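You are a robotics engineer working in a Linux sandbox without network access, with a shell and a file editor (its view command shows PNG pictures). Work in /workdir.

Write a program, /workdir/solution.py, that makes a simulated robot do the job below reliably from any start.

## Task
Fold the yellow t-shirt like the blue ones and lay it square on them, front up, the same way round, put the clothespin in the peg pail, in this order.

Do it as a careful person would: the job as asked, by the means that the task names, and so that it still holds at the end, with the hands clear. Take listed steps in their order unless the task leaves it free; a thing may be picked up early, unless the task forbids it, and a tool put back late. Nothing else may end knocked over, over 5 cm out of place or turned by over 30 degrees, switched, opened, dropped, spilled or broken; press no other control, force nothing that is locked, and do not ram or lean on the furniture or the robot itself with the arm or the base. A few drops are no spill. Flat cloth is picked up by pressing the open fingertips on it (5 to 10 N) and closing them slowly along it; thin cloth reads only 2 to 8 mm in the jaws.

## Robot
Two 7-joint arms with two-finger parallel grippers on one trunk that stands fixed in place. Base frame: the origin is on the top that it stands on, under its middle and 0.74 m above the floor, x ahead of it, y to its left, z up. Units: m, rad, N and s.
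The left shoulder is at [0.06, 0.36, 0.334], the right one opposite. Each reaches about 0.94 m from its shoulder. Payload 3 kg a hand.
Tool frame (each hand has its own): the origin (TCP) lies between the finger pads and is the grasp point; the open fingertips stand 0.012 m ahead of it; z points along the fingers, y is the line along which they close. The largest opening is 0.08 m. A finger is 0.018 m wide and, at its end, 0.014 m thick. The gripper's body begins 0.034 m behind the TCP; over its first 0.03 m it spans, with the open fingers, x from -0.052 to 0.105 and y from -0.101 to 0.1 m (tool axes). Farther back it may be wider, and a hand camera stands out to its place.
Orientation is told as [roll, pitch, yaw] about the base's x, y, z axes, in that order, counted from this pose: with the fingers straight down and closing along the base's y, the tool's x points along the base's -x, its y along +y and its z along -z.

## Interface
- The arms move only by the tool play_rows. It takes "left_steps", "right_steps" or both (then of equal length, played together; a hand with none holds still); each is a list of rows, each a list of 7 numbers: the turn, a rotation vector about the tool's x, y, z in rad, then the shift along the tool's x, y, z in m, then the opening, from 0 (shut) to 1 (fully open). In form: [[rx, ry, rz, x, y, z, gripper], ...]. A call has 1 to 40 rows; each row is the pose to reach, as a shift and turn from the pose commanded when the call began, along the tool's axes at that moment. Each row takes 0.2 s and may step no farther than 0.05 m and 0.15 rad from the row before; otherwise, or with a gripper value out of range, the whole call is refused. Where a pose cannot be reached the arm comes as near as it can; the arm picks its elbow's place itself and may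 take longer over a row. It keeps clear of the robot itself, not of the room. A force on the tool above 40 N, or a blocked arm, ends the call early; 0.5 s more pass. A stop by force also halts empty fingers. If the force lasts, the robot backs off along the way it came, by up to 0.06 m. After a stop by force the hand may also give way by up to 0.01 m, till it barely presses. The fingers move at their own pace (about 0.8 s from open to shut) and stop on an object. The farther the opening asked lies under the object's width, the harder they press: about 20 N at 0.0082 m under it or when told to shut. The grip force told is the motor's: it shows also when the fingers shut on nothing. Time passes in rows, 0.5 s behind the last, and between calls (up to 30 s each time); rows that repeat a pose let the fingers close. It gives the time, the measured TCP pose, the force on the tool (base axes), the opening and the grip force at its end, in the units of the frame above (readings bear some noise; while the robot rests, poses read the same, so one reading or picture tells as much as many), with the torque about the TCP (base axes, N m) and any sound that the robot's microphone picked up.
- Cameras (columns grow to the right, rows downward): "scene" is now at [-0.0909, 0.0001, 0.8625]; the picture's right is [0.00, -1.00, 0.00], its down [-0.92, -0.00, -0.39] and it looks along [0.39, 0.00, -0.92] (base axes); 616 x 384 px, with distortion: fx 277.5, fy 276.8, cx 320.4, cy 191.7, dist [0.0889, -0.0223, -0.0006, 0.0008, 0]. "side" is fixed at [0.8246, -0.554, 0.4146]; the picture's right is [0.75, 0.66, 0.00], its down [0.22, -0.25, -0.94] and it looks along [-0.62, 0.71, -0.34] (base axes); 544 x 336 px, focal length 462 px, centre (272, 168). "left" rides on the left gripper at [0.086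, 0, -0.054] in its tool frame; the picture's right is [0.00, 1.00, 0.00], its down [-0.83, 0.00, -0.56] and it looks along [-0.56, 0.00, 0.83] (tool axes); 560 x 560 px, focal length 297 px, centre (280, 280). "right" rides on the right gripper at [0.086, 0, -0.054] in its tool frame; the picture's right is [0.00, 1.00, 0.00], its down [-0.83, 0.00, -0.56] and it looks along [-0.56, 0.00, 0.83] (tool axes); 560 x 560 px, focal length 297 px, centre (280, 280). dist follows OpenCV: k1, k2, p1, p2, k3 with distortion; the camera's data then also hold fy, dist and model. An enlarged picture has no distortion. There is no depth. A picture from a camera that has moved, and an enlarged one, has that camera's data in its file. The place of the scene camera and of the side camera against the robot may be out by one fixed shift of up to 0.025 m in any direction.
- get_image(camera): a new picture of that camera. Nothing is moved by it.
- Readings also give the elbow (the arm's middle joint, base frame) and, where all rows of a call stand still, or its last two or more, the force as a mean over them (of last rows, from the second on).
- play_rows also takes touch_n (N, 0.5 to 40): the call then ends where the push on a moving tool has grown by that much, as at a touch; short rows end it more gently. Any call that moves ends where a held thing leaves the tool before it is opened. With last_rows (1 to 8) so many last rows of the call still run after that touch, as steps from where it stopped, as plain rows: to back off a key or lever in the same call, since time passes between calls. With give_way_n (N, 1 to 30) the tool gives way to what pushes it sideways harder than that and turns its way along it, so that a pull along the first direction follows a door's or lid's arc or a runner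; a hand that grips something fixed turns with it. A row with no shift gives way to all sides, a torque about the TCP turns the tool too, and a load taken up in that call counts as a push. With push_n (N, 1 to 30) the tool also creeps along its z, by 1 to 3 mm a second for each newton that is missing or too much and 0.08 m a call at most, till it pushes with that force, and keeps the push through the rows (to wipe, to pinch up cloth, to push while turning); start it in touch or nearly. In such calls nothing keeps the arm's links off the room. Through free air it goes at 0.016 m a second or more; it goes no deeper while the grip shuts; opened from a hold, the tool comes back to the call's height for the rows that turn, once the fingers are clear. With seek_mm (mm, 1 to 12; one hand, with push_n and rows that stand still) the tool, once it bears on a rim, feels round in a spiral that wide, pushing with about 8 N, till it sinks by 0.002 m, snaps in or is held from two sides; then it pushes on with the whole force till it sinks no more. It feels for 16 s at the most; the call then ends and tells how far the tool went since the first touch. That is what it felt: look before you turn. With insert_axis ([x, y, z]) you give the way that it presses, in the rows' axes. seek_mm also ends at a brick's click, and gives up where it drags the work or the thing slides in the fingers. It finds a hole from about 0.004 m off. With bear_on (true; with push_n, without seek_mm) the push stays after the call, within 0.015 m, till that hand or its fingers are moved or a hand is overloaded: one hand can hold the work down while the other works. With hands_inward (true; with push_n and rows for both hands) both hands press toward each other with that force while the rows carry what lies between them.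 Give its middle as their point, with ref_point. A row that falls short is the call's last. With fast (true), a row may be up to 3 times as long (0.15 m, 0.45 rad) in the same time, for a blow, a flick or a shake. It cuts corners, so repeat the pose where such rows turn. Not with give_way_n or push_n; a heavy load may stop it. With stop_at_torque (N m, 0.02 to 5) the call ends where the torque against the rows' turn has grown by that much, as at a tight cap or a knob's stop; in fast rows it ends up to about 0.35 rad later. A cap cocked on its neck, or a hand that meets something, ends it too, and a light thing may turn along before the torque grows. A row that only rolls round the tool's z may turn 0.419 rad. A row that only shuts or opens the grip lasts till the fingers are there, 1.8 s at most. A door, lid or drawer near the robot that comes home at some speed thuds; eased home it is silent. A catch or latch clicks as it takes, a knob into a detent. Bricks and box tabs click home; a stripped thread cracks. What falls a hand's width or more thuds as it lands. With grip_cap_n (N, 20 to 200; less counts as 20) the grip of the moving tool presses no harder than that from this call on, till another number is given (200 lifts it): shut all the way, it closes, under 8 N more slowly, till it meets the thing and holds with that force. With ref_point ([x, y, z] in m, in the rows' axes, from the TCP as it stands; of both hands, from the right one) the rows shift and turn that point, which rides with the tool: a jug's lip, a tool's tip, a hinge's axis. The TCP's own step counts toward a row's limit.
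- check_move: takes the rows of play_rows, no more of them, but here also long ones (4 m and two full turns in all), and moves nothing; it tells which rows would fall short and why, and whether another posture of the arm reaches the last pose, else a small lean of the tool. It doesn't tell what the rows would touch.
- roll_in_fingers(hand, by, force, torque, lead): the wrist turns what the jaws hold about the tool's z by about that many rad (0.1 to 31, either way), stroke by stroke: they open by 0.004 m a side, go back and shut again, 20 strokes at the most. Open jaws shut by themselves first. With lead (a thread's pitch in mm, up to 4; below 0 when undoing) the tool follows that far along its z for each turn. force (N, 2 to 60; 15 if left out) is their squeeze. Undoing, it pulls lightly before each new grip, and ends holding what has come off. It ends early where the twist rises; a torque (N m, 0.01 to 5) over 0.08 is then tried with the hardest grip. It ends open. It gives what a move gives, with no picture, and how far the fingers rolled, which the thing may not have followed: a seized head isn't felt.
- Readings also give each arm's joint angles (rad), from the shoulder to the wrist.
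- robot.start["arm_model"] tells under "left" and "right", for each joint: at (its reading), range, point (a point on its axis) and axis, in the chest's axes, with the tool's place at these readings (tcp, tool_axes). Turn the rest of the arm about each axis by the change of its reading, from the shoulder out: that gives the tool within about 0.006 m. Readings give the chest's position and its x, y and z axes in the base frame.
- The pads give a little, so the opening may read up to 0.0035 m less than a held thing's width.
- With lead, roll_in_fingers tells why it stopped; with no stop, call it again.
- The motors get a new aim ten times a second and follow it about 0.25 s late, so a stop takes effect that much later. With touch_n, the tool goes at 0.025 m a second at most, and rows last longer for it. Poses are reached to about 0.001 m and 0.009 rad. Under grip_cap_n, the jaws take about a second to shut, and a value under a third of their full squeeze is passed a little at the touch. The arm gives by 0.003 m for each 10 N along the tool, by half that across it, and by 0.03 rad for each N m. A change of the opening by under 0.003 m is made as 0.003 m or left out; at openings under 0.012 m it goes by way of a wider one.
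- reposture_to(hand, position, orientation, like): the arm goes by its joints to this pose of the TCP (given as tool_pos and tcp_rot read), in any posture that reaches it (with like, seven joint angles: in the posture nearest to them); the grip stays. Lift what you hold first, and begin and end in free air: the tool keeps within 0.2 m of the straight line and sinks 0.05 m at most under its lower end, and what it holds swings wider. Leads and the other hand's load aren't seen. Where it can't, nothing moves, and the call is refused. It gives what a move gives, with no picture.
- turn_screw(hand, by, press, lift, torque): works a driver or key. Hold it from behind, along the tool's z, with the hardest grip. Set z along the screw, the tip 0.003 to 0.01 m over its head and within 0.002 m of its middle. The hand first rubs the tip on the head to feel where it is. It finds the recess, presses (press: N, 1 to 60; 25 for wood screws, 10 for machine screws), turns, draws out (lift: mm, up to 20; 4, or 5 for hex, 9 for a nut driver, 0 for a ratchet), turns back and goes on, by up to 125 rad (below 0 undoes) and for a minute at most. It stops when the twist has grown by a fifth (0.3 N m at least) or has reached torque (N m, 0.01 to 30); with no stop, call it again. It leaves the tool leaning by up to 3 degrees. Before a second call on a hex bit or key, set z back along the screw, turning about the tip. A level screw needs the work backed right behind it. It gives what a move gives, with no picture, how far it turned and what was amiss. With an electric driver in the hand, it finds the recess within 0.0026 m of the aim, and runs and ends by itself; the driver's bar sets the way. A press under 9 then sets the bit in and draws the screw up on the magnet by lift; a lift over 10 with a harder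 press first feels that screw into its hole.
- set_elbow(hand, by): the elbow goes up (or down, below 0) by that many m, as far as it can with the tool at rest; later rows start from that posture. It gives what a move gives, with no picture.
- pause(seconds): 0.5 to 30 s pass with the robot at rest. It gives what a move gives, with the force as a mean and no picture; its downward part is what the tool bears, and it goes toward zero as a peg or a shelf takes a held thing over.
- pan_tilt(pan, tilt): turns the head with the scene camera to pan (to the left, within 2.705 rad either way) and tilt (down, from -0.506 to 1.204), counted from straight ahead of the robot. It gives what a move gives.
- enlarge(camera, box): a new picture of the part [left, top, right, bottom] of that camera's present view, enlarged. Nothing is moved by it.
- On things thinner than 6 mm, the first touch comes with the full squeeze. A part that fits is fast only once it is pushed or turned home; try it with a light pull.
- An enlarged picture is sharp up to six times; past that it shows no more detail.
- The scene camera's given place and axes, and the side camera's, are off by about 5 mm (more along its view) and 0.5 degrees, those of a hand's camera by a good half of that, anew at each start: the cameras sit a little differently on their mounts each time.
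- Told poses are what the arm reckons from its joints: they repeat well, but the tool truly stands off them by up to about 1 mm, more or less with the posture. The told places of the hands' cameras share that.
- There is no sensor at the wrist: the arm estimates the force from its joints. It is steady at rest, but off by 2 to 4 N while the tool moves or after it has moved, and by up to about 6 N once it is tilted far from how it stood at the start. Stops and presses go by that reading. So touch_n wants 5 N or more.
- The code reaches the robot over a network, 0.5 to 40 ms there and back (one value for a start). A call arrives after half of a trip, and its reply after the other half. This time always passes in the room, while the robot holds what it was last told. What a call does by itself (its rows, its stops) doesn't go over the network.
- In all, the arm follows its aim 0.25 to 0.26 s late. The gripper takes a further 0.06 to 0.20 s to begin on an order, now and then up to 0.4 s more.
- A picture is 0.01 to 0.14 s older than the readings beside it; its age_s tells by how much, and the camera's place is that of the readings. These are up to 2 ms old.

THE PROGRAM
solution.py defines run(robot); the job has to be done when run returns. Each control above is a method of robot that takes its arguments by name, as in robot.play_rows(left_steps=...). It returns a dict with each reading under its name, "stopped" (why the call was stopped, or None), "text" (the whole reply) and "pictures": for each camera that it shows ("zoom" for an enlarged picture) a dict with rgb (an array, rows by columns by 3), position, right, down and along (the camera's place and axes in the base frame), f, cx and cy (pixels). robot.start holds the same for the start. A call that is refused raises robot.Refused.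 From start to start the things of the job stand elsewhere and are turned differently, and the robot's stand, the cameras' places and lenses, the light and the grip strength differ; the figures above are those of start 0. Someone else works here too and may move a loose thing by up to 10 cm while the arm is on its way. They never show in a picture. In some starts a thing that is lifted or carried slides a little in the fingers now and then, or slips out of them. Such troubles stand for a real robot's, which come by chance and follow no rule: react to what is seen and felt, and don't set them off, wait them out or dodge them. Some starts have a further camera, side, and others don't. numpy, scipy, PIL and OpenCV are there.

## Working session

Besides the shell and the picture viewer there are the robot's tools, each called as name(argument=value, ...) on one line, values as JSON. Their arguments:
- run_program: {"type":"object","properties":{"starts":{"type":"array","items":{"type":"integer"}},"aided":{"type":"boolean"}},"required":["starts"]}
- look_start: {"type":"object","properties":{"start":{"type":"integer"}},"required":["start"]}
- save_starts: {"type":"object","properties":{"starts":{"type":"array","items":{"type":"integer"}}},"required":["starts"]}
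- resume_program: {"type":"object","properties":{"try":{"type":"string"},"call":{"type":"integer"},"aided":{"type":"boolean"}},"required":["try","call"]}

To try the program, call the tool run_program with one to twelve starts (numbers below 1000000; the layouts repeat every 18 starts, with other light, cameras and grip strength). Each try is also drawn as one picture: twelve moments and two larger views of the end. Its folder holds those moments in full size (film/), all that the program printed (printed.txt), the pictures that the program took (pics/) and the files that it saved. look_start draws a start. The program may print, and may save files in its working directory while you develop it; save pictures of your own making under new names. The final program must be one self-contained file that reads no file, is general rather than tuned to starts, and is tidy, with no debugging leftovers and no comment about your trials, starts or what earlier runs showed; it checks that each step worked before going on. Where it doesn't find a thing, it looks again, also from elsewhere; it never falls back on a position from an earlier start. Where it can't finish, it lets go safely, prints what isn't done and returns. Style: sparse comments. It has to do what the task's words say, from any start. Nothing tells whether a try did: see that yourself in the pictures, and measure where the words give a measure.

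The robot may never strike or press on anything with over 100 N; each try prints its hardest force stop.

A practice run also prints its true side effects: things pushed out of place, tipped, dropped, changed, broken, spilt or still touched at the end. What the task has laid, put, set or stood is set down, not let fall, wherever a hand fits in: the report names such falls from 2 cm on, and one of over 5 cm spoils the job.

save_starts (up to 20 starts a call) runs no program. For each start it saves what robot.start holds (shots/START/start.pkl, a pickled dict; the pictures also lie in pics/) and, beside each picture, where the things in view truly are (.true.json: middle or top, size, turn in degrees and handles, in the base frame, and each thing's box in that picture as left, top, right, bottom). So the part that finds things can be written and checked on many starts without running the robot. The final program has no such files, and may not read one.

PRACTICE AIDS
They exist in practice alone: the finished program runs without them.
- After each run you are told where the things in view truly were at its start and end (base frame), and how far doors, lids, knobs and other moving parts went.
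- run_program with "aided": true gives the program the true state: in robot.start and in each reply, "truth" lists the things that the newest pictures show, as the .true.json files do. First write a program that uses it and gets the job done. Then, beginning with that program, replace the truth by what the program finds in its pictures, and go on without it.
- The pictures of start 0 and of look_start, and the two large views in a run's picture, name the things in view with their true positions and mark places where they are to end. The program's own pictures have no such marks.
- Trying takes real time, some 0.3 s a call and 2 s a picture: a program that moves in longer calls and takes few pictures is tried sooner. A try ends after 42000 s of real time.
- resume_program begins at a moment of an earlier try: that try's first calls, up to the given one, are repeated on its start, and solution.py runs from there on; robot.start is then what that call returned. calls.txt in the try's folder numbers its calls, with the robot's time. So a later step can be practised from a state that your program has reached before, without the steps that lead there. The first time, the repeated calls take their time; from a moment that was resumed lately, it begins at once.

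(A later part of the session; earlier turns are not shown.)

run_program(starts=[281,299,317,335,353,371,389,407,277,295,313,331])

```text
start 281: the program ran to its end; ended at 219 s after 120 calls; force stops 0; side effects: none; picture: runs/061_start281/film.png
truly, at the start (base frame, m): small yellow t-shirt middle [0.317, 0.119, 0.002], its own corners (two of the hem, then the upper outer ends) [[0.393, -0.156, 0.002], [0.602, 0.103, 0.002], [0.387, 0.387, 0.003], [0.07, -0.006, 0.003]], the middle of its top edge [0.16, 0.246, 0.002], 100% lying open; clothespin middle [0.28, 0.48, 0.005], turned 73.0 degrees; peg pail middle [0.493, 0.562, 0.043], turned 46.0 degrees; small folded blue t-shirt middle [0.683, 0.401, 0.031], turned 67.0 degrees; small folded blue t-shirt middle [0.672, 0.401, 0.01], turned 64.0 degrees
truly, at the end (base frame, m): small yellow t-shirt middle [0.684, 0.387, 0.056], its own corners (two of the hem, then the upper outer ends) [[0.581, 0.412, 0.045], [0.606, 0.435, 0.052], [0.656, 0.347, 0.058], [0.696, 0.459, 0.061]], the middle of its top edge [0.596, 0.427, 0.044], 23% lying open; clothespin middle [0.486, 0.557, 0.009], turned 35.0 degrees; peg pail middle [0.493, 0.562, 0.043], turned 46.0 degrees; small folded blue t-shirt middle [0.683, 0.401, 0.031], turned 67.0 degrees; small folded blue t-shirt middle [0.672, 0.401, 0.01], turned 64.0 degrees
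done: the shirt lies square on the pile
done: the clothespin is in the pail

start 299: the program ran to its end; ended at 254 s after 140 calls; force stops 1, the hardest at 40 N; side effects: none; picture: runs/061_start299/film.png
truly, at the start (base frame, m): small yellow t-shirt middle [0.317, 0.119, 0.002], its own corners (two of the hem, then the upper outer ends) [[0.393, -0.156, 0.002], [0.602, 0.103, 0.002], [0.387, 0.387, 0.003], [0.07, -0.006, 0.003]], the middle of its top edge [0.16, 0.246, 0.002], 100% lying open; clothespin middle [0.28, 0.48, 0.005], turned 73.0 degrees; peg pail middle [0.493, 0.562, 0.043], turned 46.0 degrees; small folded blue t-shirt middle [0.683, 0.401, 0.031], turned 67.0 degrees; small folded blue t-shirt middle [0.672, 0.401, 0.01], turned 64.0 degrees
truly, at the end (base frame, m): small yellow t-shirt middle [0.831, 0.309, 0.02], its own corners (two of the hem, then the upper outer ends) [[0.885, 0.266, -0.003], [0.908, 0.335, 0.026], [0.801, 0.327, 0.031], [0.844, 0.357, 0.033]], the middle of its top edge [0.909, 0.305, -0.025], 18% lying open; clothespin middle [0.28, 0.48, 0.005], turned 73.0 degrees; peg pail middle [0.493, 0.562, 0.043], turned 46.0 degrees; small folded blue t-shirt middle [0.683, 0.401, 0.031], turned 67.0 degrees; small folded blue t-shirt middle [0.672, 0.401, 0.01], turned 64.0 degrees
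lay on pile: a hand didn't get where it should
solution.py:215: RuntimeWarning: Mean of empty slice.
  frame = Frame(points.mean(0), angle)
  ret = um.true_divide(
lay on pile: the cloth's edge is not where it should be
lay on pile: the cloth's edge is not where it should be
lay on pile: the cloth's edge is not where it should be
not done: laying the shirt on the pile, putting the clothespin in the pail

start 317: the program ran to its end; ended at 214 s after 122 calls; force stops 0; side effects: none; picture: runs/061_start317/film.png
truly, at the start (base frame, m): small yellow t-shirt middle [0.317, 0.119, 0.002], its own corners (two of the hem, then the upper outer ends) [[0.393, -0.156, 0.002], [0.602, 0.103, 0.002], [0.387, 0.387, 0.003], [0.07, -0.006, 0.003]], the middle of its top edge [0.16, 0.246, 0.002], 100% lying open; clothespin middle [0.28, 0.48, 0.005], turned 73.0 degrees; peg pail middle [0.493, 0.562, 0.043], turned 46.0 degrees
truly, at the end (base frame, m): small yellow t-shirt middle [0.675, 0.39, 0.056], its own corners (two of the hem, then the upper outer ends) [[0.582, 0.412, 0.048], [0.593, 0.429, 0.054], [0.701, 0.413, 0.05], [0.666, 0.46, 0.06]], the middle of its top edge [0.584, 0.433, 0.056], 24% lying open; clothespin middle [0.489, 0.571, 0.01], turned 38.0 degrees; peg pail middle [0.493, 0.562, 0.043], turned 46.0 degrees; small folded blue t-shirt middle [0.683, 0.401, 0.031], turned 67.0 degrees; small folded blue t-shirt middle [0.672, 0.401, 0.01], turned 64.0 degrees
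done: the shirt lies square on the pile
done: the clothespin is in the pail

start 335: the program ran to its end; ended at 220 s after 122 calls; force stops 2, the hardest at 40 N; side effects: none; picture: runs/061_start335/film.png
truly, at the start (base frame, m): small yellow t-shirt middle [0.317, 0.119, 0.002], its own corners (two of the hem, then the upper outer ends) [[0.393, -0.156, 0.002], [0.602, 0.103, 0.002], [0.387, 0.387, 0.003], [0.07, -0.006, 0.003]], the middle of its top edge [0.16, 0.246, 0.002], 100% lying open; clothespin middle [0.28, 0.48, 0.005], turned 73.0 degrees; peg pail middle [0.493, 0.562, 0.043], turned 46.0 degrees; small folded blue t-shirt middle [0.683, 0.401, 0.031], turned 67.0 degrees; small folded blue t-shirt middle [0.672, 0.401, 0.01], turned 64.0 degrees
truly, at the end (base frame, m): small yellow t-shirt middle [0.675, 0.392, 0.055], its own corners (two of the hem, then the upper outer ends) [[0.586, 0.418, 0.054], [0.601, 0.451, 0.054], [0.634, 0.351, 0.051], [0.676, 0.47, 0.058]], the middle of its top edge [0.59, 0.437, 0.047], 24% lying open; clothespin middle [0.497, 0.556, 0.009], turned 19.0 degrees; peg pail middle [0.493, 0.562, 0.043], turned 46.0 degrees; small folded blue t-shirt middle [0.683, 0.401, 0.031], turned 67.0 degrees; small folded blue t-shirt middle [0.672, 0.401, 0.01], turned 64.0 degrees
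done: the shirt lies square on the pile
done: the clothespin is in the pail

start 353: the program ran to its end; ended at 212 s after 120 calls; force stops 0; side effects: none; picture: runs/061_start353/film.png
truly, at the start (base frame, m): small yellow t-shirt middle [0.317, 0.119, 0.002], its own corners (two of the hem, then the upper outer ends) [[0.393, -0.157, 0.002], [0.602, 0.103, 0.002], [0.387, 0.387, 0.003], [0.07, -0.006, 0.003]], the middle of its top edge [0.16, 0.246, 0.002], 100% lying open; clothespin middle [0.28, 0.48, 0.005], turned 73.0 degrees; peg pail middle [0.493, 0.562, 0.043], turned 46.0 degrees; small folded blue t-shirt middle [0.684, 0.401, 0.031], turned 67.0 degrees; small folded blue t-shirt middle [0.672, 0.401, 0.01], turned 64.0 degrees
truly, at the end (base frame, m): small yellow t-shirt middle [0.687, 0.388, 0.056], its own corners (two of the hem, then the upper outer ends) [[0.595, 0.404, 0.046], [0.617, 0.434, 0.056], [0.663, 0.364, 0.05], [0.68, 0.46, 0.06]], the middle of its top edge [0.594, 0.431, 0.043], 25% lying open; clothespin middle [0.488, 0.555, 0.01], turned 24.0 degrees; peg pail middle [0.493, 0.562, 0.043], turned 46.0 degrees; small folded blue t-shirt middle [0.684, 0.401, 0.031], turned 67.0 degrees; small folded blue t-shirt middle [0.672, 0.401, 0.01], turned 64.0 degrees
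done: the shirt lies square on the pile
done: the clothespin is in the pail

start 371: the program ran to its end; ended at 251 s after 142 calls; force stops 0; side effects: none; picture: runs/061_start371/film.png
truly, at the start (base frame, m): small yellow t-shirt middle [0.317, 0.119, 0.002], its own corners (two of the hem, then the upper outer ends) [[0.393, -0.156, 0.002], [0.602, 0.103, 0.002], [0.387, 0.387, 0.003], [0.07, -0.006, 0.003]], the middle of its top edge [0.16, 0.246, 0.002], 100% lying open; clothespin middle [0.28, 0.48, 0.005], turned 73.0 degrees; peg pail middle [0.493, 0.562, 0.043], turned 46.0 degrees; small folded blue t-shirt middle [0.683, 0.401, 0.031], turned 67.0 degrees; small folded blue t-shirt middle [0.672, 0.401, 0.01], turned 64.0 degrees
truly, at the end (base frame, m): small yellow t-shirt middle [0.685, 0.393, 0.054], its own corners (two of the hem, then the upper outer ends) [[0.603, 0.411, 0.049], [0.617, 0.436, 0.05], [0.635, 0.348, 0.051], [0.668, 0.466, 0.055]], the middle of its top edge [0.582, 0.436, 0.043], 26% lying open; clothespin middle [0.487, 0.571, 0.01], turned 23.0 degrees; peg pail middle [0.493, 0.562, 0.043], turned 46.0 degrees; small folded blue t-shirt middle [0.683, 0.401, 0.031], turned 67.0 degrees; small folded blue t-shirt middle [0.672, 0.401, 0.01], turned 64.0 degrees
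fold half: a hand didn't get hold of the shirt
done: the shirt lies square on the pile
done: the clothespin is in the pail

start 389: the program ran to its end; ended at 210 s after 121 calls; force stops 1, the hardest at 40 N; side effects: none; picture: runs/061_start389/film.png
truly, at the start (base frame, m): small yellow t-shirt middle [0.317, 0.119, 0.002], its own corners (two of the hem, then the upper outer ends) [[0.393, -0.156, 0.002], [0.602, 0.103, 0.002], [0.387, 0.387, 0.003], [0.07, -0.006, 0.003]], the middle of its top edge [0.16, 0.246, 0.002], 100% lying open; clothespin middle [0.28, 0.48, 0.005], turned 73.0 degrees; peg pail middle [0.493, 0.562, 0.043], turned 46.0 degrees; small folded blue t-shirt middle [0.683, 0.401, 0.031], turned 67.0 degrees; small folded blue t-shirt middle [0.672, 0.401, 0.01], turned 64.0 degrees
truly, at the end (base frame, m): 
done: the shirt lies square on the pile
done: the clothespin is in the pail

start 407: the program ran to its end; ended at 251 s after 136 calls; force stops 0; side effects: none; picture: runs/061_start407/film.png
truly, at the start (base frame, m): small yellow t-shirt middle [0.317, 0.119, 0.002], its own corners (two of the hem, then the upper outer ends) [[0.393, -0.156, 0.002], [0.602, 0.103, 0.002], [0.387, 0.387, 0.003], [0.07, -0.006, 0.003]], the middle of its top edge [0.16, 0.246, 0.002], 100% lying open; clothespin middle [0.28, 0.48, 0.005], turned 73.0 degrees; peg pail middle [0.493, 0.562, 0.043], turned 46.0 degrees
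truly, at the end (base frame, m): small yellow t-shirt middle [0.688, 0.404, 0.056], its own corners (two of the hem, then the upper outer ends) [[0.599, 0.401, 0.048], [0.626, 0.474, 0.052], [0.66, 0.377, 0.049], [0.674, 0.478, 0.055]], the middle of its top edge [0.618, 0.468, 0.054], 25% lying open; clothespin middle [0.491, 0.571, 0.01], turned 23.0 degrees; peg pail middle [0.493, 0.562, 0.043], turned 46.0 degrees; small folded blue t-shirt middle [0.683, 0.401, 0.031], turned 67.0 degrees; small folded blue t-shirt middle [0.672, 0.401, 0.01], turned 64.0 degrees
not done: squaring the shirt on the pile
put away: a move was stopped: stopped in row 5 (left hand): the held thing left the tool; the commanded pose is now the measured one
done: the clothespin is in the pail

start 277: the program ran to its end; ended at 204 s after 117 calls; force stops 0; side effects: none; picture: runs/061_start277/film.png
truly, at the start (base frame, m): small yellow t-shirt middle [0.339, 0.109, 0.002], its own corners (two of the hem, then the upper outer ends) [[0.408, -0.168, 0.002], [0.623, 0.086, 0.002], [0.414, 0.375, 0.003], [0.089, -0.01, 0.003]], the middle of its top edge [0.184, 0.24, 0.002], 100% lying open; clothespin middle [0.219, 0.595, 0.005], turned 127.0 degrees; peg pail middle [0.41, 0.525, 0.043], turned -109.0 degrees; small folded blue t-shirt middle [0.703, 0.369, 0.031], turned 57.0 degrees; small folded blue t-shirt middle [0.687, 0.368, 0.01], turned 54.0 degrees
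truly, at the end (base frame, m): small yellow t-shirt middle [0.71, 0.368, 0.056], its own corners (two of the hem, then the upper outer ends) [[0.613, 0.394, 0.05], [0.649, 0.439, 0.051], [0.743, 0.401, 0.05], [0.704, 0.428, 0.056]], the middle of its top edge [0.619, 0.417, 0.043], 26% lying open; clothespin middle [0.408, 0.52, 0.009], turned 31.0 degrees; peg pail middle [0.41, 0.525, 0.043], turned -109.0 degrees; small folded blue t-shirt middle [0.703, 0.369, 0.031], turned 57.0 degrees; small folded blue t-shirt middle [0.687, 0.368, 0.01], turned 54.0 degrees
done: the shirt lies square on the pile
done: the clothespin is in the pail

start 295: the program ran to its end; ended at 210 s after 118 calls; force stops 0; side effects: none; picture: runs/061_start295/film.png
truly, at the start (base frame, m): small yellow t-shirt middle [0.339, 0.109, 0.002], its own corners (two of the hem, then the upper outer ends) [[0.408, -0.168, 0.002], [0.623, 0.086, 0.002], [0.414, 0.375, 0.003], [0.089, -0.01, 0.003]], the middle of its top edge [0.184, 0.24, 0.002], 100% lying open; clothespin middle [0.219, 0.595, 0.005], turned 127.0 degrees; peg pail middle [0.41, 0.525, 0.043], turned -109.0 degrees; small folded blue t-shirt middle [0.703, 0.369, 0.031], turned 57.0 degrees; small folded blue t-shirt middle [0.687, 0.368, 0.01], turned 54.0 degrees
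truly, at the end (base frame, m): small yellow t-shirt middle [0.715, 0.361, 0.055], its own corners (two of the hem, then the upper outer ends) [[0.629, 0.395, 0.049], [0.645, 0.407, 0.054], [0.703, 0.334, 0.05], [0.718, 0.439, 0.057]], the middle of its top edge [0.642, 0.425, 0.044], 24% lying open; clothespin middle [0.365, 0.496, 0.009], turned 29.0 degrees; peg pail middle [0.377, 0.484, 0.043], turned -109.0 degrees; small folded blue t-shirt middle [0.703, 0.369, 0.031], turned 57.0 degrees; small folded blue t-shirt middle [0.687, 0.368, 0.01], turned 54.0 degrees
done: the shirt lies square on the pile
done: the clothespin is in the pail

start 313: the program ran to its end; ended at 211 s after 120 calls; force stops 0; side effects: none; picture: runs/061_start313/film.png
truly, at the start (base frame, m): small yellow t-shirt middle [0.339, 0.109, 0.002], its own corners (two of the hem, then the upper outer ends) [[0.408, -0.168, 0.002], [0.623, 0.086, 0.002], [0.414, 0.375, 0.003], [0.089, -0.01, 0.003]], the middle of its top edge [0.184, 0.24, 0.002], 100% lying open; clothespin middle [0.219, 0.595, 0.005], turned 127.0 degrees; peg pail middle [0.41, 0.525, 0.043], turned -109.0 degrees; small folded blue t-shirt middle [0.703, 0.369, 0.031], turned 57.0 degrees; small folded blue t-shirt middle [0.687, 0.368, 0.01], turned 54.0 degrees
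truly, at the end (base frame, m): small yellow t-shirt middle [0.707, 0.365, 0.055], its own corners (two of the hem, then the upper outer ends) [[0.616, 0.399, 0.051], [0.644, 0.433, 0.051], [0.67, 0.341, 0.05], [0.713, 0.434, 0.056]], the middle of its top edge [0.622, 0.41, 0.043], 25% lying open; clothespin middle [0.412, 0.51, 0.01], turned 28.0 degrees; peg pail middle [0.41, 0.525, 0.043], turned -109.0 degrees; small folded blue t-shirt middle [0.703, 0.369, 0.031], turned 57.0 degrees; small folded blue t-shirt middle [0.687, 0.368, 0.01], turned 54.0 degrees
done: the shirt lies square on the pile
done: the clothespin is in the pail

start 331: the program ran to its end; ended at 213 s after 123 calls; force stops 0; side effects: none; picture: runs/061_start331/film.png
truly, at the start (base frame, m): small yellow t-shirt middle [0.339, 0.109, 0.002], its own corners (two of the hem, then the upper outer ends) [[0.408, -0.168, 0.002], [0.623, 0.086, 0.002], [0.414, 0.375, 0.003], [0.089, -0.01, 0.003]], the middle of its top edge [0.184, 0.24, 0.002], 100% lying open; clothespin middle [0.219, 0.595, 0.005], turned 127.0 degrees; peg pail middle [0.41, 0.525, 0.043], turned -109.0 degrees; small folded blue t-shirt middle [0.703, 0.369, 0.031], turned 57.0 degrees; small folded blue t-shirt middle [0.687, 0.368, 0.01], turned 54.0 degrees
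truly, at the end (base frame, m): small yellow t-shirt middle [0.705, 0.365, 0.055], its own corners (two of the hem, then the upper outer ends) [[0.601, 0.396, 0.046], [0.629, 0.439, 0.048], [0.673, 0.336, 0.055], [0.725, 0.426, 0.059]], the middle of its top edge [0.618, 0.413, 0.048], 25% lying open; clothespin middle [0.406, 0.52, 0.009], turned 30.0 degrees; peg pail middle [0.41, 0.525, 0.043], turned -109.0 degrees; small folded blue t-shirt middle [0.703, 0.369, 0.031], turned 57.0 degrees; small folded blue t-shirt middle [0.687, 0.368, 0.01], turned 54.0 degrees
done: the shirt lies square on the pile
done: the clothespin is in the pail
```

```bash
cd /workdir/dev; python endcheck.py 061 2>&1 | tail -15; cat ../runs/061_start299/calls.txt | sed -n 85,125p | cut -c1-260
```

```text
061_start277 off 0.013 out 0.014 own 0.008 gap 0.012 fill 0.98 xor 0.0032 turn +1.7
061_start281 off 0.012 out 0.013 own 0.009 gap 0.020 fill 0.97 xor 0.0042 turn +0.3
061_start295 off 0.009 out 0.005 own 0.005 gap 0.015 fill 0.97 xor 0.0049 turn +0.6
061_start299 StopIteration()
061_start313 off 0.011 out 0.009 own 0.008 gap 0.013 fill 0.98 xor 0.0035 turn -0.4
061_start317 off 0.013 out 0.012 own 0.008 gap 0.018 fill 0.98 xor 0.0030 turn +0.5
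061_start331 off 0.006 out 0.007 own 0.005 gap 0.013 fill 0.98 xor 0.0042 turn -0.5
061_start335 off 0.016 out 0.015 own 0.007 gap 0.013 fill 0.97 xor 0.0038 turn -2.3
061_start353 off 0.013 out 0.006 own 0.005 gap 0.016 fill 0.98 xor 0.0094 turn +2.9
061_start371 off 0.009 out 0.013 own 0.005 gap 0.012 fill 0.99 xor 0.0031 turn +0.0
061_start389 off 0.010 out 0.009 own 0.007 gap 0.014 fill 0.98 xor 0.0045 turn -0.5
061_start407 off 0.014 out 0.023 own 0.018 gap 0.020 fill 0.94 xor 0.0058 turn +3.4
85 163.9 s play_rows
86 164.0 s get_image
87 164.1 s get_image
88 167.0 s play_rows
89 168.3 s check_move
90 168.4 s check_move
91 168.4 s check_move
92 168.4 s check_move
93 170.0 s play_rows
94 173.7 s play_rows
95 175.0 s play_rows
96 178.8 s reposture_to
97 182.3 s reposture_to
98 182.4 s check_move
99 187.1 s play_rows
100 187.1 s get_image
101 187.3 s get_image
102 191.4 s reposture_to
103 195.1 s reposture_to
104 195.1 s check_move
105 199.7 s play_rows
106 199.7 s get_image
107 199.9 s get_image
108 201.3 s play_rows
109 203.1 s reposture_to
110 206.2 s reposture_to
111 206.3 s check_move
112 211.0 s play_rows
113 211.0 s get_image
114 211.2 s get_image
115 215.3 s reposture_to
116 218.9 s reposture_to
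117 218.9 s check_move
118 223.4 s play_rows
119 223.5 s get_image
120 223.7 s get_image
121 225.1 s play_rows
122 226.8 s reposture_to
123 229.8 s reposture_to
124 229.9 s check_move
125 234.8 s play_rows
```

View /workdir/runs/061_start299/film.png

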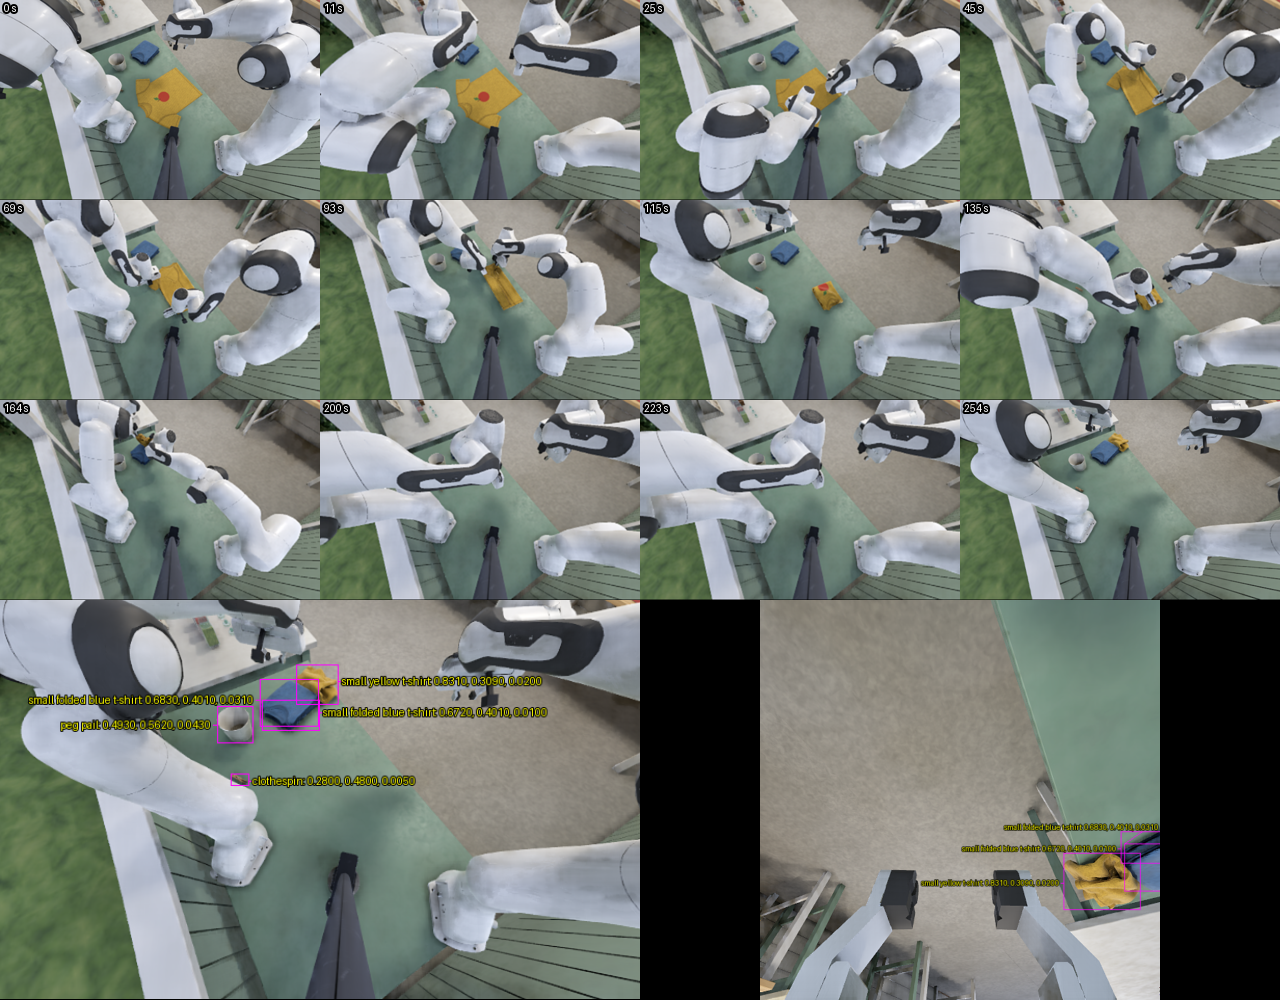

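```bash
cd /workdir; ls runs/061_start299 runs/061_start299/pics | head -120; sed -n 380,700p solution.py
```

```text
runs/061_start299:
calls.txt
film
film.png
pics
printed.txt
solution.py

runs/061_start299/pics:
000_left.json
000_left.png
000_right.json
000_right.png
000_scene.json
000_scene.png
000_side.json
000_side.png
003_scene.json
003_scene.png
007_left.json
007_left.png
008_right.json
008_right.png
013_left.json
013_left.png
014_right.json
014_right.png
030_left.json
030_left.png
031_right.json
031_right.png
035_left.json
035_left.png
036_right.json
036_right.png
047_left.json
047_left.png
048_right.json
048_right.png
054_left.json
054_left.png
055_right.json
055_right.png
069_left.json
069_left.png
070_right.json
070_right.png
078_left.json
078_left.png
079_right.json
079_right.png
085_left.json
085_left.png
086_right.json
086_right.png
093_left.json
093_left.png
094_right.json
094_right.png
097_left.json
097_left.png
098_right.json
098_right.png
102_left.json
102_left.png
103_right.json
103_right.png
108_left.json
108_left.png
109_right.json
109_right.png
124_left.json
124_left.png
125_right.json
125_right.png
132_left.json
132_left.png
133_right.json
133_right.png
140_left.json
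140_left.png
141_right.json
141_right.png
148_left.json
148_left.png
149_right.json
149_right.png
155_left.json
155_left.png
156_right.json
156_right.png
163_left.json
163_left.png
164_right.json
164_right.png


def pose_at(hand, point, yaw, pitch=0.0, opening=0.0, roll=0.0):
    """The yaw is counted so that the way to it stays within the last joint's range."""
    middle = heading(from_foot(hand, point)) + (-0.8 if hand == "left" else 0.8)
    return np.array([*point, roll, pitch, wrap(yaw, middle), opening])


def overreach(hand, pose, least=0.236):
    """How far the wrist joint lies beyond the arm's reach, or (below 0) too close to the shoulder."""
    along = axes_of(pose)[..., 2]
    offset = pose[..., :3] - 0.207 * along - SHOULDER[hand]
    length = np.hypot(np.sum(offset * along, -1), np.linalg.norm(np.cross(offset, along), axis=-1) - 0.088)
    return length - np.clip(length, least, 0.705)


def leaned(hand, pose, pitches=(-0.3, 0.6), rolls=(0.0, 0.0)):
    """The pose, leaned as little as the arm's reach demands."""
    tries = np.tile(pose, (1 + 11 * 31, 1))
    tries[1:, 3:5] = list(itertools.product(np.linspace(*rolls, 11), np.linspace(*pitches, 31)))
    return tries[np.argmin(50 * np.abs(overreach(hand, tries)) + np.sum((tries - pose) ** 2, 1))]


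def pair(left, right, axis=None, pitch=(0.0, 0.0), opening=0.0):
    """Poses for both hands that close across the axis from the right to the left one, cameras outward."""
    axis = heading(left - right) if axis is None else axis
    return np.array([pose_at("left", left, axis + np.pi, pitch[0], opening),
                     pose_at("right", right, axis, pitch[1], opening)])


def shifted(poses, by, opening=None):
    poses = np.array(poses)
    poses[..., :3] += by
    if opening is not None:
        poses[..., 6] = opening
    return poses


def within_reach(poses, near=0.31, hands=HANDS, least=0.236):
    """The poses shifted alike until none is close to its arm's foot, folded up or at full stretch."""
    for _ in range(8):
        for index, hand in enumerate(hands):
            offset, beyond = from_foot(hand, poses[index]), overreach(hand, poses[index], least)
            push = -beyond if beyond > 0 else max(near - np.linalg.norm(offset), -beyond)
            poses = shifted(poses, np.append(push * unit(heading(offset)), 0))
    return poses


def swing(start, goal):
    """The way between two pairs of poses on which the hands circle each other and keep off the arms' feet."""
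    lines = [poses[0, :2] - poses[1, :2] for poses in (start, goal)]
    angles, lengths = [wrap(heading(line), np.pi / 2) for line in lines], np.linalg.norm(lines, axis=1)
    radii = [[np.linalg.norm(from_foot(hand, pose)) for hand, pose in zip(HANDS, poses)] for poses in (start, goal)]
    count, way = 2 + int(max(abs(angles[1] - angles[0]) / 0.25, np.abs(goal - start)[:, :2].max() / 0.08)), []
    for share in np.linspace(0, 1, count + 1)[1:-1]:
        poses = start + share * (goal - start)
        arm = np.interp(share, (0, 1), lengths) / 2 * unit(np.interp(share, (0, 1), angles))
        poses[:, :2] = poses[:, :2].mean(0) + [arm, -arm]
        near = np.interp(share, (0, 0.3, 0.7, 1), (min(*radii[0], 0.33), 0.33, 0.33, min(*radii[1], 0.33)))
        way.append(within_reach(poses, near))
    return way + [goal]


class Arms:
    """A way is a list of points to go through, each of them a pose for every hand named."""

    def __init__(self, robot):
        self.robot, self.state, self.errors = robot, robot.start, (Failed, robot.Refused)
        self.opening = {hand: min(JAWS, self.state[hand + "_opening"]) for hand in HANDS}

    def pose(self, hand):
        roll, pitch, yaw = self.state[hand + "_tcp_rot"]
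        return pose_at(hand, np.array(self.state[hand + "_tool_pos"]), yaw, pitch, self.opening[hand], roll)

    def poses(self, hands=HANDS):
        return np.array([self.pose(hand) for hand in hands])

    def holds(self, hand, thickness):
        return self.opening[hand] == 0 and self.state[hand + "_opening"] > thickness

    def holds_cloth(self):
        return all(self.holds(hand, ONE_LAYER) and np.linalg.norm(self.state[hand + "_contact_force"]) < 15
                   for hand in HANDS)

    def picture(self, camera):
        return self.robot.get_image(camera=camera)["pictures"][camera]

    def views(self, z):
        return [View(self.picture(hand), z) for hand in HANDS]

    def filled(self, way, hands, step=0.045, turn=0.12):
        dense = [self.poses(hands)]
        for goal in np.reshape(way, (len(way), len(hands), 7)):
            start = dense[-1]
            change = goal - start
            count = max(np.linalg.norm(change[:, :3], axis=1).max() / step, np.abs(change[:, 3:6]).sum(1).max() / turn)
            for share in np.linspace(0, 1, int(np.ceil(max(count - 0.05, 1))) + 1)[1:]:
                dense.append(np.column_stack([(start + share * change)[:, :6], goal[:, 6]]))
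        return np.array(dense[1:])

    def rows(self, dense, hands):
        steps = {}
        for hand, poses in zip(hands, dense.swapaxes(0, 1)):
            start = self.pose(hand)
            axes = axes_of(start)
            turns = Rotation.from_matrix(axes.T @ axes_of(poses)).as_rotvec()
            grips = np.clip(poses[:, 6] / JAWS, 0, 1)
            steps[hand + "_steps"] = np.column_stack([turns, (poses[:, :3] - start[:3]) @ axes, grips]).tolist()
        return steps

    def reaches(self, way, hands=HANDS):
        dense = self.filled(way, hands)
        dense = dense[np.linspace(0, len(dense) - 1, min(len(dense), 40)).round().astype(int)]
        try:
            text = self.robot.check_move(**self.rows(dense, hands))["text"]
        except self.robot.Refused:
            return False
        return "fall short" not in text

    def go(self, way, hands=HANDS, step=0.045, slack=0.05, **options):
        dense, snags = self.filled(way, hands, step), 0
        while len(dense):
            self.state = self.robot.play_rows(**self.rows(dense[:40], hands), **options)
            self.opening.update(zip(hands, dense[:40][-1, :, 6]))
            gaps = np.linalg.norm(dense[:40, :, :3] - self.poses(hands)[:, :3], axis=-1).max(1)
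            if self.state["stopped"]:
                # Cloth under the fingertips can snag for an instant.
                snags += 1
                if snags > 2 or not self.holds_cloth():
                    raise Failed(f"a move was stopped: {self.state['stopped']}")
                dense = dense[np.argmin(gaps):]
            elif gaps[-1] > slack:
                raise Failed("a hand didn't get where it should")
            else:
                dense = dense[40:]
            if len(dense):
                dense = self.filled(dense, hands, step)

    def park(self, hand, bearing):
        """Takes the raised arm by its joints to a plain posture; tells whether it could."""
        try:
            self.state = self.robot.reposture_to(
                hand=hand, position=[*(SHOULDER[hand][:2] + 0.5 * unit(bearing)), 0.33], orientation=[0, 0, bearing],
                like=[-bearing if hand == "left" else bearing, -0.2, 0, 2.3, 0, 1.05, 0])
        except self.robot.Refused:
            return False
        return True

    def home(self):
        for hand in HANDS:
            pose = self.pose(hand)
            if pose[2] < 0.2:
                with suppress(*self.errors):
                    self.go([within_reach([shifted(pose, (0.2 - pose[2]) * UP)], 0, [hand])], [hand])
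        first = self.park("left", 0.0)
        second = self.park("right", 0.3)
        if second and not first:
            self.park("left", 0.0)

    def wound_up(self):
        return np.abs([self.state[hand + "_joint angles"] for hand in HANDS])[:, [0, 2, 4]].max() > 1.5

    def visit(self, goal):
        """Takes the empty hands to the poses, by way of home if an arm is wound up or wouldn't get there."""
        if self.wound_up() or not self.reaches(swing(self.poses(), goal)):
            self.home()
        self.go(swing(self.poses(), goal), slack=0.1)

    def sweep(self, bearings, turn=0.0):
        """Raises the open hands and brings them round their arms' feet; with a turn of pi their cameras look back."""
        start = shifted(self.poses(), 0, 0.036)
        start[:, 2] = np.maximum(start[:, 2], 0.38)
        way = [within_reach(start, 0)]
        for share in np.linspace(0.2, 1, 5):
            way.append([])
            for hand, pose, bearing in zip(HANDS, way[0], bearings):
                foot, offset = SHOULDER[hand][:2], from_foot(hand, pose)
                goal = pose_at(hand, np.append(foot + 0.48 * unit(bearing), 0.38), bearing + turn, opening=0.036)
                radius = np.interp(share, (0, 1), (np.linalg.norm(offset), 0.48))
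                between = pose + share * (goal - pose)
                between[:2] = foot + radius * unit(np.interp(share, (0, 1), (heading(offset), bearing)))
                way[-1].append(between)
        self.go(way, slack=0.1)

    def look(self, place, axis, z):
        """Both hands' views of a place, from either side of it."""
        frame = Frame(place, wrap(axis, np.pi / 2))
        self.visit(within_reach(pair(frame.at(0.16, 0, 0.35), frame.at(-0.16, 0, 0.35), opening=0.036)))
        return self.views(z)

    def pinch(self, force, drift):
        """Presses the open fingertips on the cloth and closes them, going on after a snag.

        A tilted hand sinks to keep its lower finger down. With a unit drift, the finger on that side stands still.
        """
        for options in ({"push_n": force}, {"push_n": force}, {}):
            # The press builds up in the first half of the rows; it can't once the grip shuts.
            count = max(4, round(max(self.opening.values()) / 0.0085))
            steps, shares = {}, np.clip(np.linspace(2.2, -0.2, 2 * count + 1)[1:], 0, 1)
            for hand, pose in zip(HANDS, self.poses()):
                shift = pose[6] * (drift @ axes_of(pose) / 2 + abs(pose[3]) / 4 * UP)
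                steps[hand + "_steps"] = [np.r_[0, 0, 0, shift * (1 - share), pose[6] / JAWS * share].tolist()
                                          for share in shares]
            self.state = self.robot.play_rows(**steps, **options)
            if not self.state["stopped"]:
                break
            for hand in HANDS:
                self.opening[hand] = self.state[hand + "_opening"] if self.state[hand + "_opening"] > 0.012 else 0.0
        self.opening = dict.fromkeys(HANDS, 0.0)

    def let_go(self, outward, stages):
        """Opens while drawing the fingers off over the cloth's edge; a stage is (outward, up, opening)."""
        def plan(upright):
            way = [[leaned(hand, shifted(pose, np.append(ahead * outward, up), opening),
                           pose[4] + [-0.1, upright], pose[3] + [-0.3, 0.3])
                    for hand, pose in zip(HANDS, self.poses())] for ahead, up, opening in stages]
            return way + [within_reach(shifted(way[-1], up * UP), 0, least=least)
                          for up, least in ((0.02, 0.25), (0.07, 0.29))]

        # A hand that stands more upright may bring its arm against the other one.
        self.go(plan(0.1) if self.reaches(plan(0.1)) else plan(0.0), step=0.03)


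# What stands where

# Points on the nearly shut fingers, and on the gripper's body, camera and wrist, in tool axes.
FINGERS = np.array([(x, side * y, z) for x in (-0.009, 0.009) for side in (1, -1)
                    for y, z in ((0.028, 0.012), (0.029, 0), (0.03, -0.012), (0.036, -0.023), (0.042, -0.034))])
BODY = np.array([(x, y, z) for x in (-0.032, 0.032) for y in np.linspace(-0.1, 0.1, 11) for z in (-0.034, -0.1)]
                + [(x, y, -0.034) for x in (-0.052, 0.05, 0.07, 0.09, 0.105) for y in (-0.03, 0, 0.03)]
                + [(*0.06 * unit(angle), z) for angle in np.arange(8) * np.pi / 4 for z in (-0.15, -0.25)])


def lowest(pose, heights, shape):
    """The least height of the TCP at which the shape clears the map of heights."""
    offsets = shape @ axes_of(pose).T
    return np.max(lookup(heights, pose[:3] + offsets) - offsets[:, 2])


def lowest_hand(pose, heights):
    tips = [(x, side * (pose[6] / 2 + 0.018), 0.012) for x in (-0.009, 0.009) for side in (-1, 0, 1)]
    return lowest(pose, heights, np.vstack([tips, BODY]))


class Room:
    def __init__(self, arms):
        self.arms, self.scene_error = arms, np.zeros(3)
        self.table = self.pile = self.pail = self.open_spot = None

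    def scene(self):
        camera = dict(self.arms.picture("scene"))
        camera["position"] = camera["position"] - self.scene_error
        return camera

    def stations(self):
        """Moves the hands from one place to look from to the next."""
        for turn in (np.pi, 0):
            for bearings in ((0.0, 0.3), (0.7, 0.7), (-0.5, -0.4)):
                self.arms.sweep(bearings, turn)
                yield [self.scene()] + [self.arms.picture(hand) for hand in HANDS]

    def seek(self, find, z, cameras):
        """What find makes of these pictures, or else of those from one station after another."""
        for cameras in itertools.chain([cameras], self.stations()):
            try:
                return find([View(camera, z) for camera in cameras])
            except Failed as error:
                missing = error
        raise missing

    def survey(self):
        """Gives the flat shirt, its mask and the free part of the table."""
        arms = self.arms
        arms.sweep((0.0, 0.3) if self.table is None else (0.4, 0.0))
        scene = self.scene()
        rough = self.seek(lambda views: Shirt(cloth_in(views)), 0.003, [scene])
        views = arms.look(rough.frame.at(0.2, 0), np.pi / 2, 0.003)
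        mask = cloth_in(views)
        shirt = Shirt(mask)
        self.open_spot = shirt.frame.at(shirt.length / 2, 0)
        error = rough.frame.at(rough.length / 2, 0) - self.open_spot
        if np.linalg.norm(error) < 0.04:
            self.scene_error, scene["position"] = self.scene_error + error, scene["position"] - error
        plain = View(scene, 0)
        self.table = find_table(blob(ndimage.binary_closing(plain.table | mask, iterations=4), mask), shirt.frame.angle)
        self.pile = self.seek(find_pile, PILE_TOP - 0.006, [scene])
        self.pail = find_pail([scene] + [view.camera for view in views], self.on_table(0))
        free = ndimage.binary_closing(np.any([view.table for view in views + [plain]], 0) | mask, iterations=2)
        return shirt, mask, free & blob(free, mask) & self.on_table(0) & (self.obstacles() > 0)

    def on_table(self, margin):
        ahead = self.table.local(GRID)[..., 0]
        return (ahead < margin) & (ahead > -TABLE_DEPTH - margin)

    def obstacles(self):
        """Each cell's distance from the robot's feet and the pail."""
        if self.pail is None:
            return FROM_ROBOT
        return np.minimum(FROM_ROBOT, distance_from(self.pail) - PAIL_RADIUS - 0.01)

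    def heights(self):
        """What a hand has to stay above: the wall behind the table, the pile with the shirt on it, and the pail."""
        heights = np.zeros(GRID.shape[:2])
        if self.table is not None:
            heights[self.table.local(GRID)[..., 0] < -TABLE_DEPTH - 0.025] = 0.3
        if self.pile is not None:
            heights[clearance(self.pile.mask) < 0.025] = PILE_TOP + 0.03
        if self.pail is not None:
            heights[distance_from(self.pail) < PAIL_RADIUS + 0.012] = PAIL_TOP + 0.004
        return heights

    def withdraw(self):
        """Sets down whatever the hands hold, opens them and takes them back to where they began."""
        arms = self.arms
        poses, holding = arms.poses(), [arms.holds(hand, ONE_LAYER) for hand in HANDS]
        low = [lowest_hand(pose, self.heights()) + 0.006 for pose in poses]
        poses[holding, 2] = np.minimum(poses[:, 2], low)[holding]
        if any(holding):
            with suppress(*arms.errors):
                arms.go([poses], touch_n=10)
        with suppress(*arms.errors):
```

```bash
cd /workdir; sed -n 1180,1300p solution.py; sed -n 78,96p runs/061_start299/calls.txt
```

```text
            hover = shifted(pose, (PAIL_TOP + 0.018 - pose[2] - min(pin[:, 2].min(), -0.012)) * UP)
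            if likely(hand, pose) and likely(hand, hover) and pose[2] + pin[:, 2].mean() < 0.058:
                cost = pose[2] + pin[:, 2].mean() + 0.3 * aside + 0.002 * abs(twist(hand, pose))
                cost -= 0.1 * min(from_robot(pose), 0.12)
                rated.append((cost, np.array([entry(hand, pose), hover, pose])))
        for way in shortlist(rated):
            if self.arms.reaches(way, [hand]):
                return way
        self.beyond[hand] |= distance_from(self.room.pail) < 0.03
        raise Failed("this hand doesn't reach the pail")

    def over_pail(self, hand, ends):
        """Brings the hand over the pail, wherever that stands now, and gives the way into it."""
        arms, room = self.arms, self.room
        for _ in range(4):
            way = self.way_into_pail(hand, ends)
            arms.go(way[:2], [hand], step=0.035)
            cameras, around = [arms.picture(hand)], distance_from(room.pail) < 0.14
            pail = find_pail(cameras, around)
            if pail is not None and np.linalg.norm(pail - room.pail) < 0.025:
                nearby = shifted(way, np.append(pail - room.pail, 0))
                if arms.reaches(nearby[1:], [hand]):
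                    room.pail = pail
                    return nearby
            if pail is None:
                arms.go([within_reach([shifted(way[1], 0.15 * UP)], 0.3, [hand])], [hand], slack=0.1)
                cameras.append(arms.picture(hand))
            arms.go(way[:1], [hand])
            if pail is None:
                pail = find_pail(cameras + [room.scene()] + [arms.picture(one) for one in HANDS], around)
                if pail is None:
                    raise Failed("the pail is no longer where it was")
                if np.linalg.norm(pail - room.pail) < 0.008:
                    return way
            room.pail = pail
        raise Failed("the pail doesn't stay put")

    def check_pail(self, hand, way):
        self.arms.go(shifted(way[1:2], 0, 0.028), [hand], step=0.025)
        inside = pin_in_pail(self.arms.picture(hand), self.room.pail)
        self.arms.go(shifted(way[:1], 0, 0.028), [hand])
        if not inside:
            raise Failed("the clothespin doesn't show in the pail")

    def deliver(self, hand, ends):
        arms = self.arms
        way = self.over_pail(hand, ends)
        arms.go([way[1]], [hand], step=0.02, slack=0.008)
        arms.go([way[2]], [hand], step=0.005, slack=0.008, touch_n=12)
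        arms.go([shifted(way[2], 0, 0.028)] * 2, [hand])
        self.check_pail(hand, way)

    def set_down(self, hand, pitch):
        """Lays the pin on the open table, for another try."""
        arms, spot = self.arms, self.room.open_spot
        sideways = (pitch < 0) * (-1.5 if hand == "left" else 1.5)
        way = shifted(grasp_way(hand, Frame(spot, heading(from_foot(hand, spot))), sideways, pitch), 0.002 * UP, 0)
        now = arms.pose(hand)
        arms.go([shifted(now, max(0.16 - now[2], 0) * UP), entry(hand, now), *way[:3]], [hand], slack=0.1)
        arms.go([way[3]], [hand], step=0.005, touch_n=10)
        arms.go(shifted(way[[3, 3, 2, 1]], 0, 0.03), [hand])

    def carry(self, hand, pin, grip):
        ends, pitch = self.pick(hand, pin, grip)
        try:
            if self.arms.wound_up():
                self.arms.home()
            self.make_room(hand)
            self.deliver(hand, ends)
        except Failed:
            if self.arms.holds(hand, PIN_WIDTH):
                self.arms.home()
                self.make_room(hand)
                self.set_down(hand, pitch)
            raise

    def put_away(self):
        pin = self.search()
        pail = self.room.pail
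        if pin is None:
            hand = max(HANDS, key=lambda one: comfort(one, pail))
            self.arms.home()
            self.make_room(hand)
            return self.check_pail(hand, self.over_pail(hand, np.zeros((2, 3))))
        hands = sorted(HANDS, key=lambda one: (lookup(self.beyond[one], pail), -comfort(one, pin.origin, pail)))
        # From afar the pin may seem a little deeper in a corner than it is; the closer look tells.
        for doubt, far, hand in itertools.product((0, 0.02), (1.1, 0.0), hands):
            self.arms.home()
            self.make_room(hand, far)
            guess = Frame(pin.origin + toward_open(pin.origin, doubt)[:2], pin.angle)
            grip = self.choose_grasp(hand, guess)
            if grip is not None:
                return self.carry(hand, guess, grip)
        raise Failed("neither hand reaches the clothespin")


def attempt(step, room, tries):
    """Makes the step, clearing the hands after each failure; tells whether it worked."""
    for _ in range(tries):
        try:
            step()
            return True
        except room.arms.errors as error:
            print(f"{step.__name__.replace('_', ' ')}: {error}")
            room.withdraw()
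    return False


def run(robot):
    arms = Arms(robot)
    room = Room(arms)
    folding, tidying = Folding(arms, room), Tidying(arms, room)
    if not all(attempt(step, room, 4) for step in (folding.turn_over, folding.fold_side, folding.fold_half)):
        return print("not done: folding the shirt, laying it on the pile, putting the clothespin in the pail")
    if not all(attempt(step, room, 4) for step in (folding.lay_on_pile, folding.check_pile)):
        return print("not done: laying the shirt on the pile, putting the clothespin in the pail")
    print("done: the shirt lies square on the pile" if folding.square else "not done: squaring the shirt on the pile")
    if not attempt(tidying.put_away, room, 8):
        return print("not done: putting the clothespin in the pail")
    print("done: the clothespin is in the pail")
78 150.8 s get_image
79 152.6 s check_move
80 156.2 s play_rows
81 156.2 s get_image
82 156.4 s get_image
83 159.2 s play_rows
84 160.6 s check_move
85 163.9 s play_rows
86 164.0 s get_image
87 164.1 s get_image
88 167.0 s play_rows
89 168.3 s check_move
90 168.4 s check_move
91 168.4 s check_move
92 168.4 s check_move
93 170.0 s play_rows
94 173.7 s play_rows
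95 175.0 s play_rows
96 178.8 s reposture_to
```

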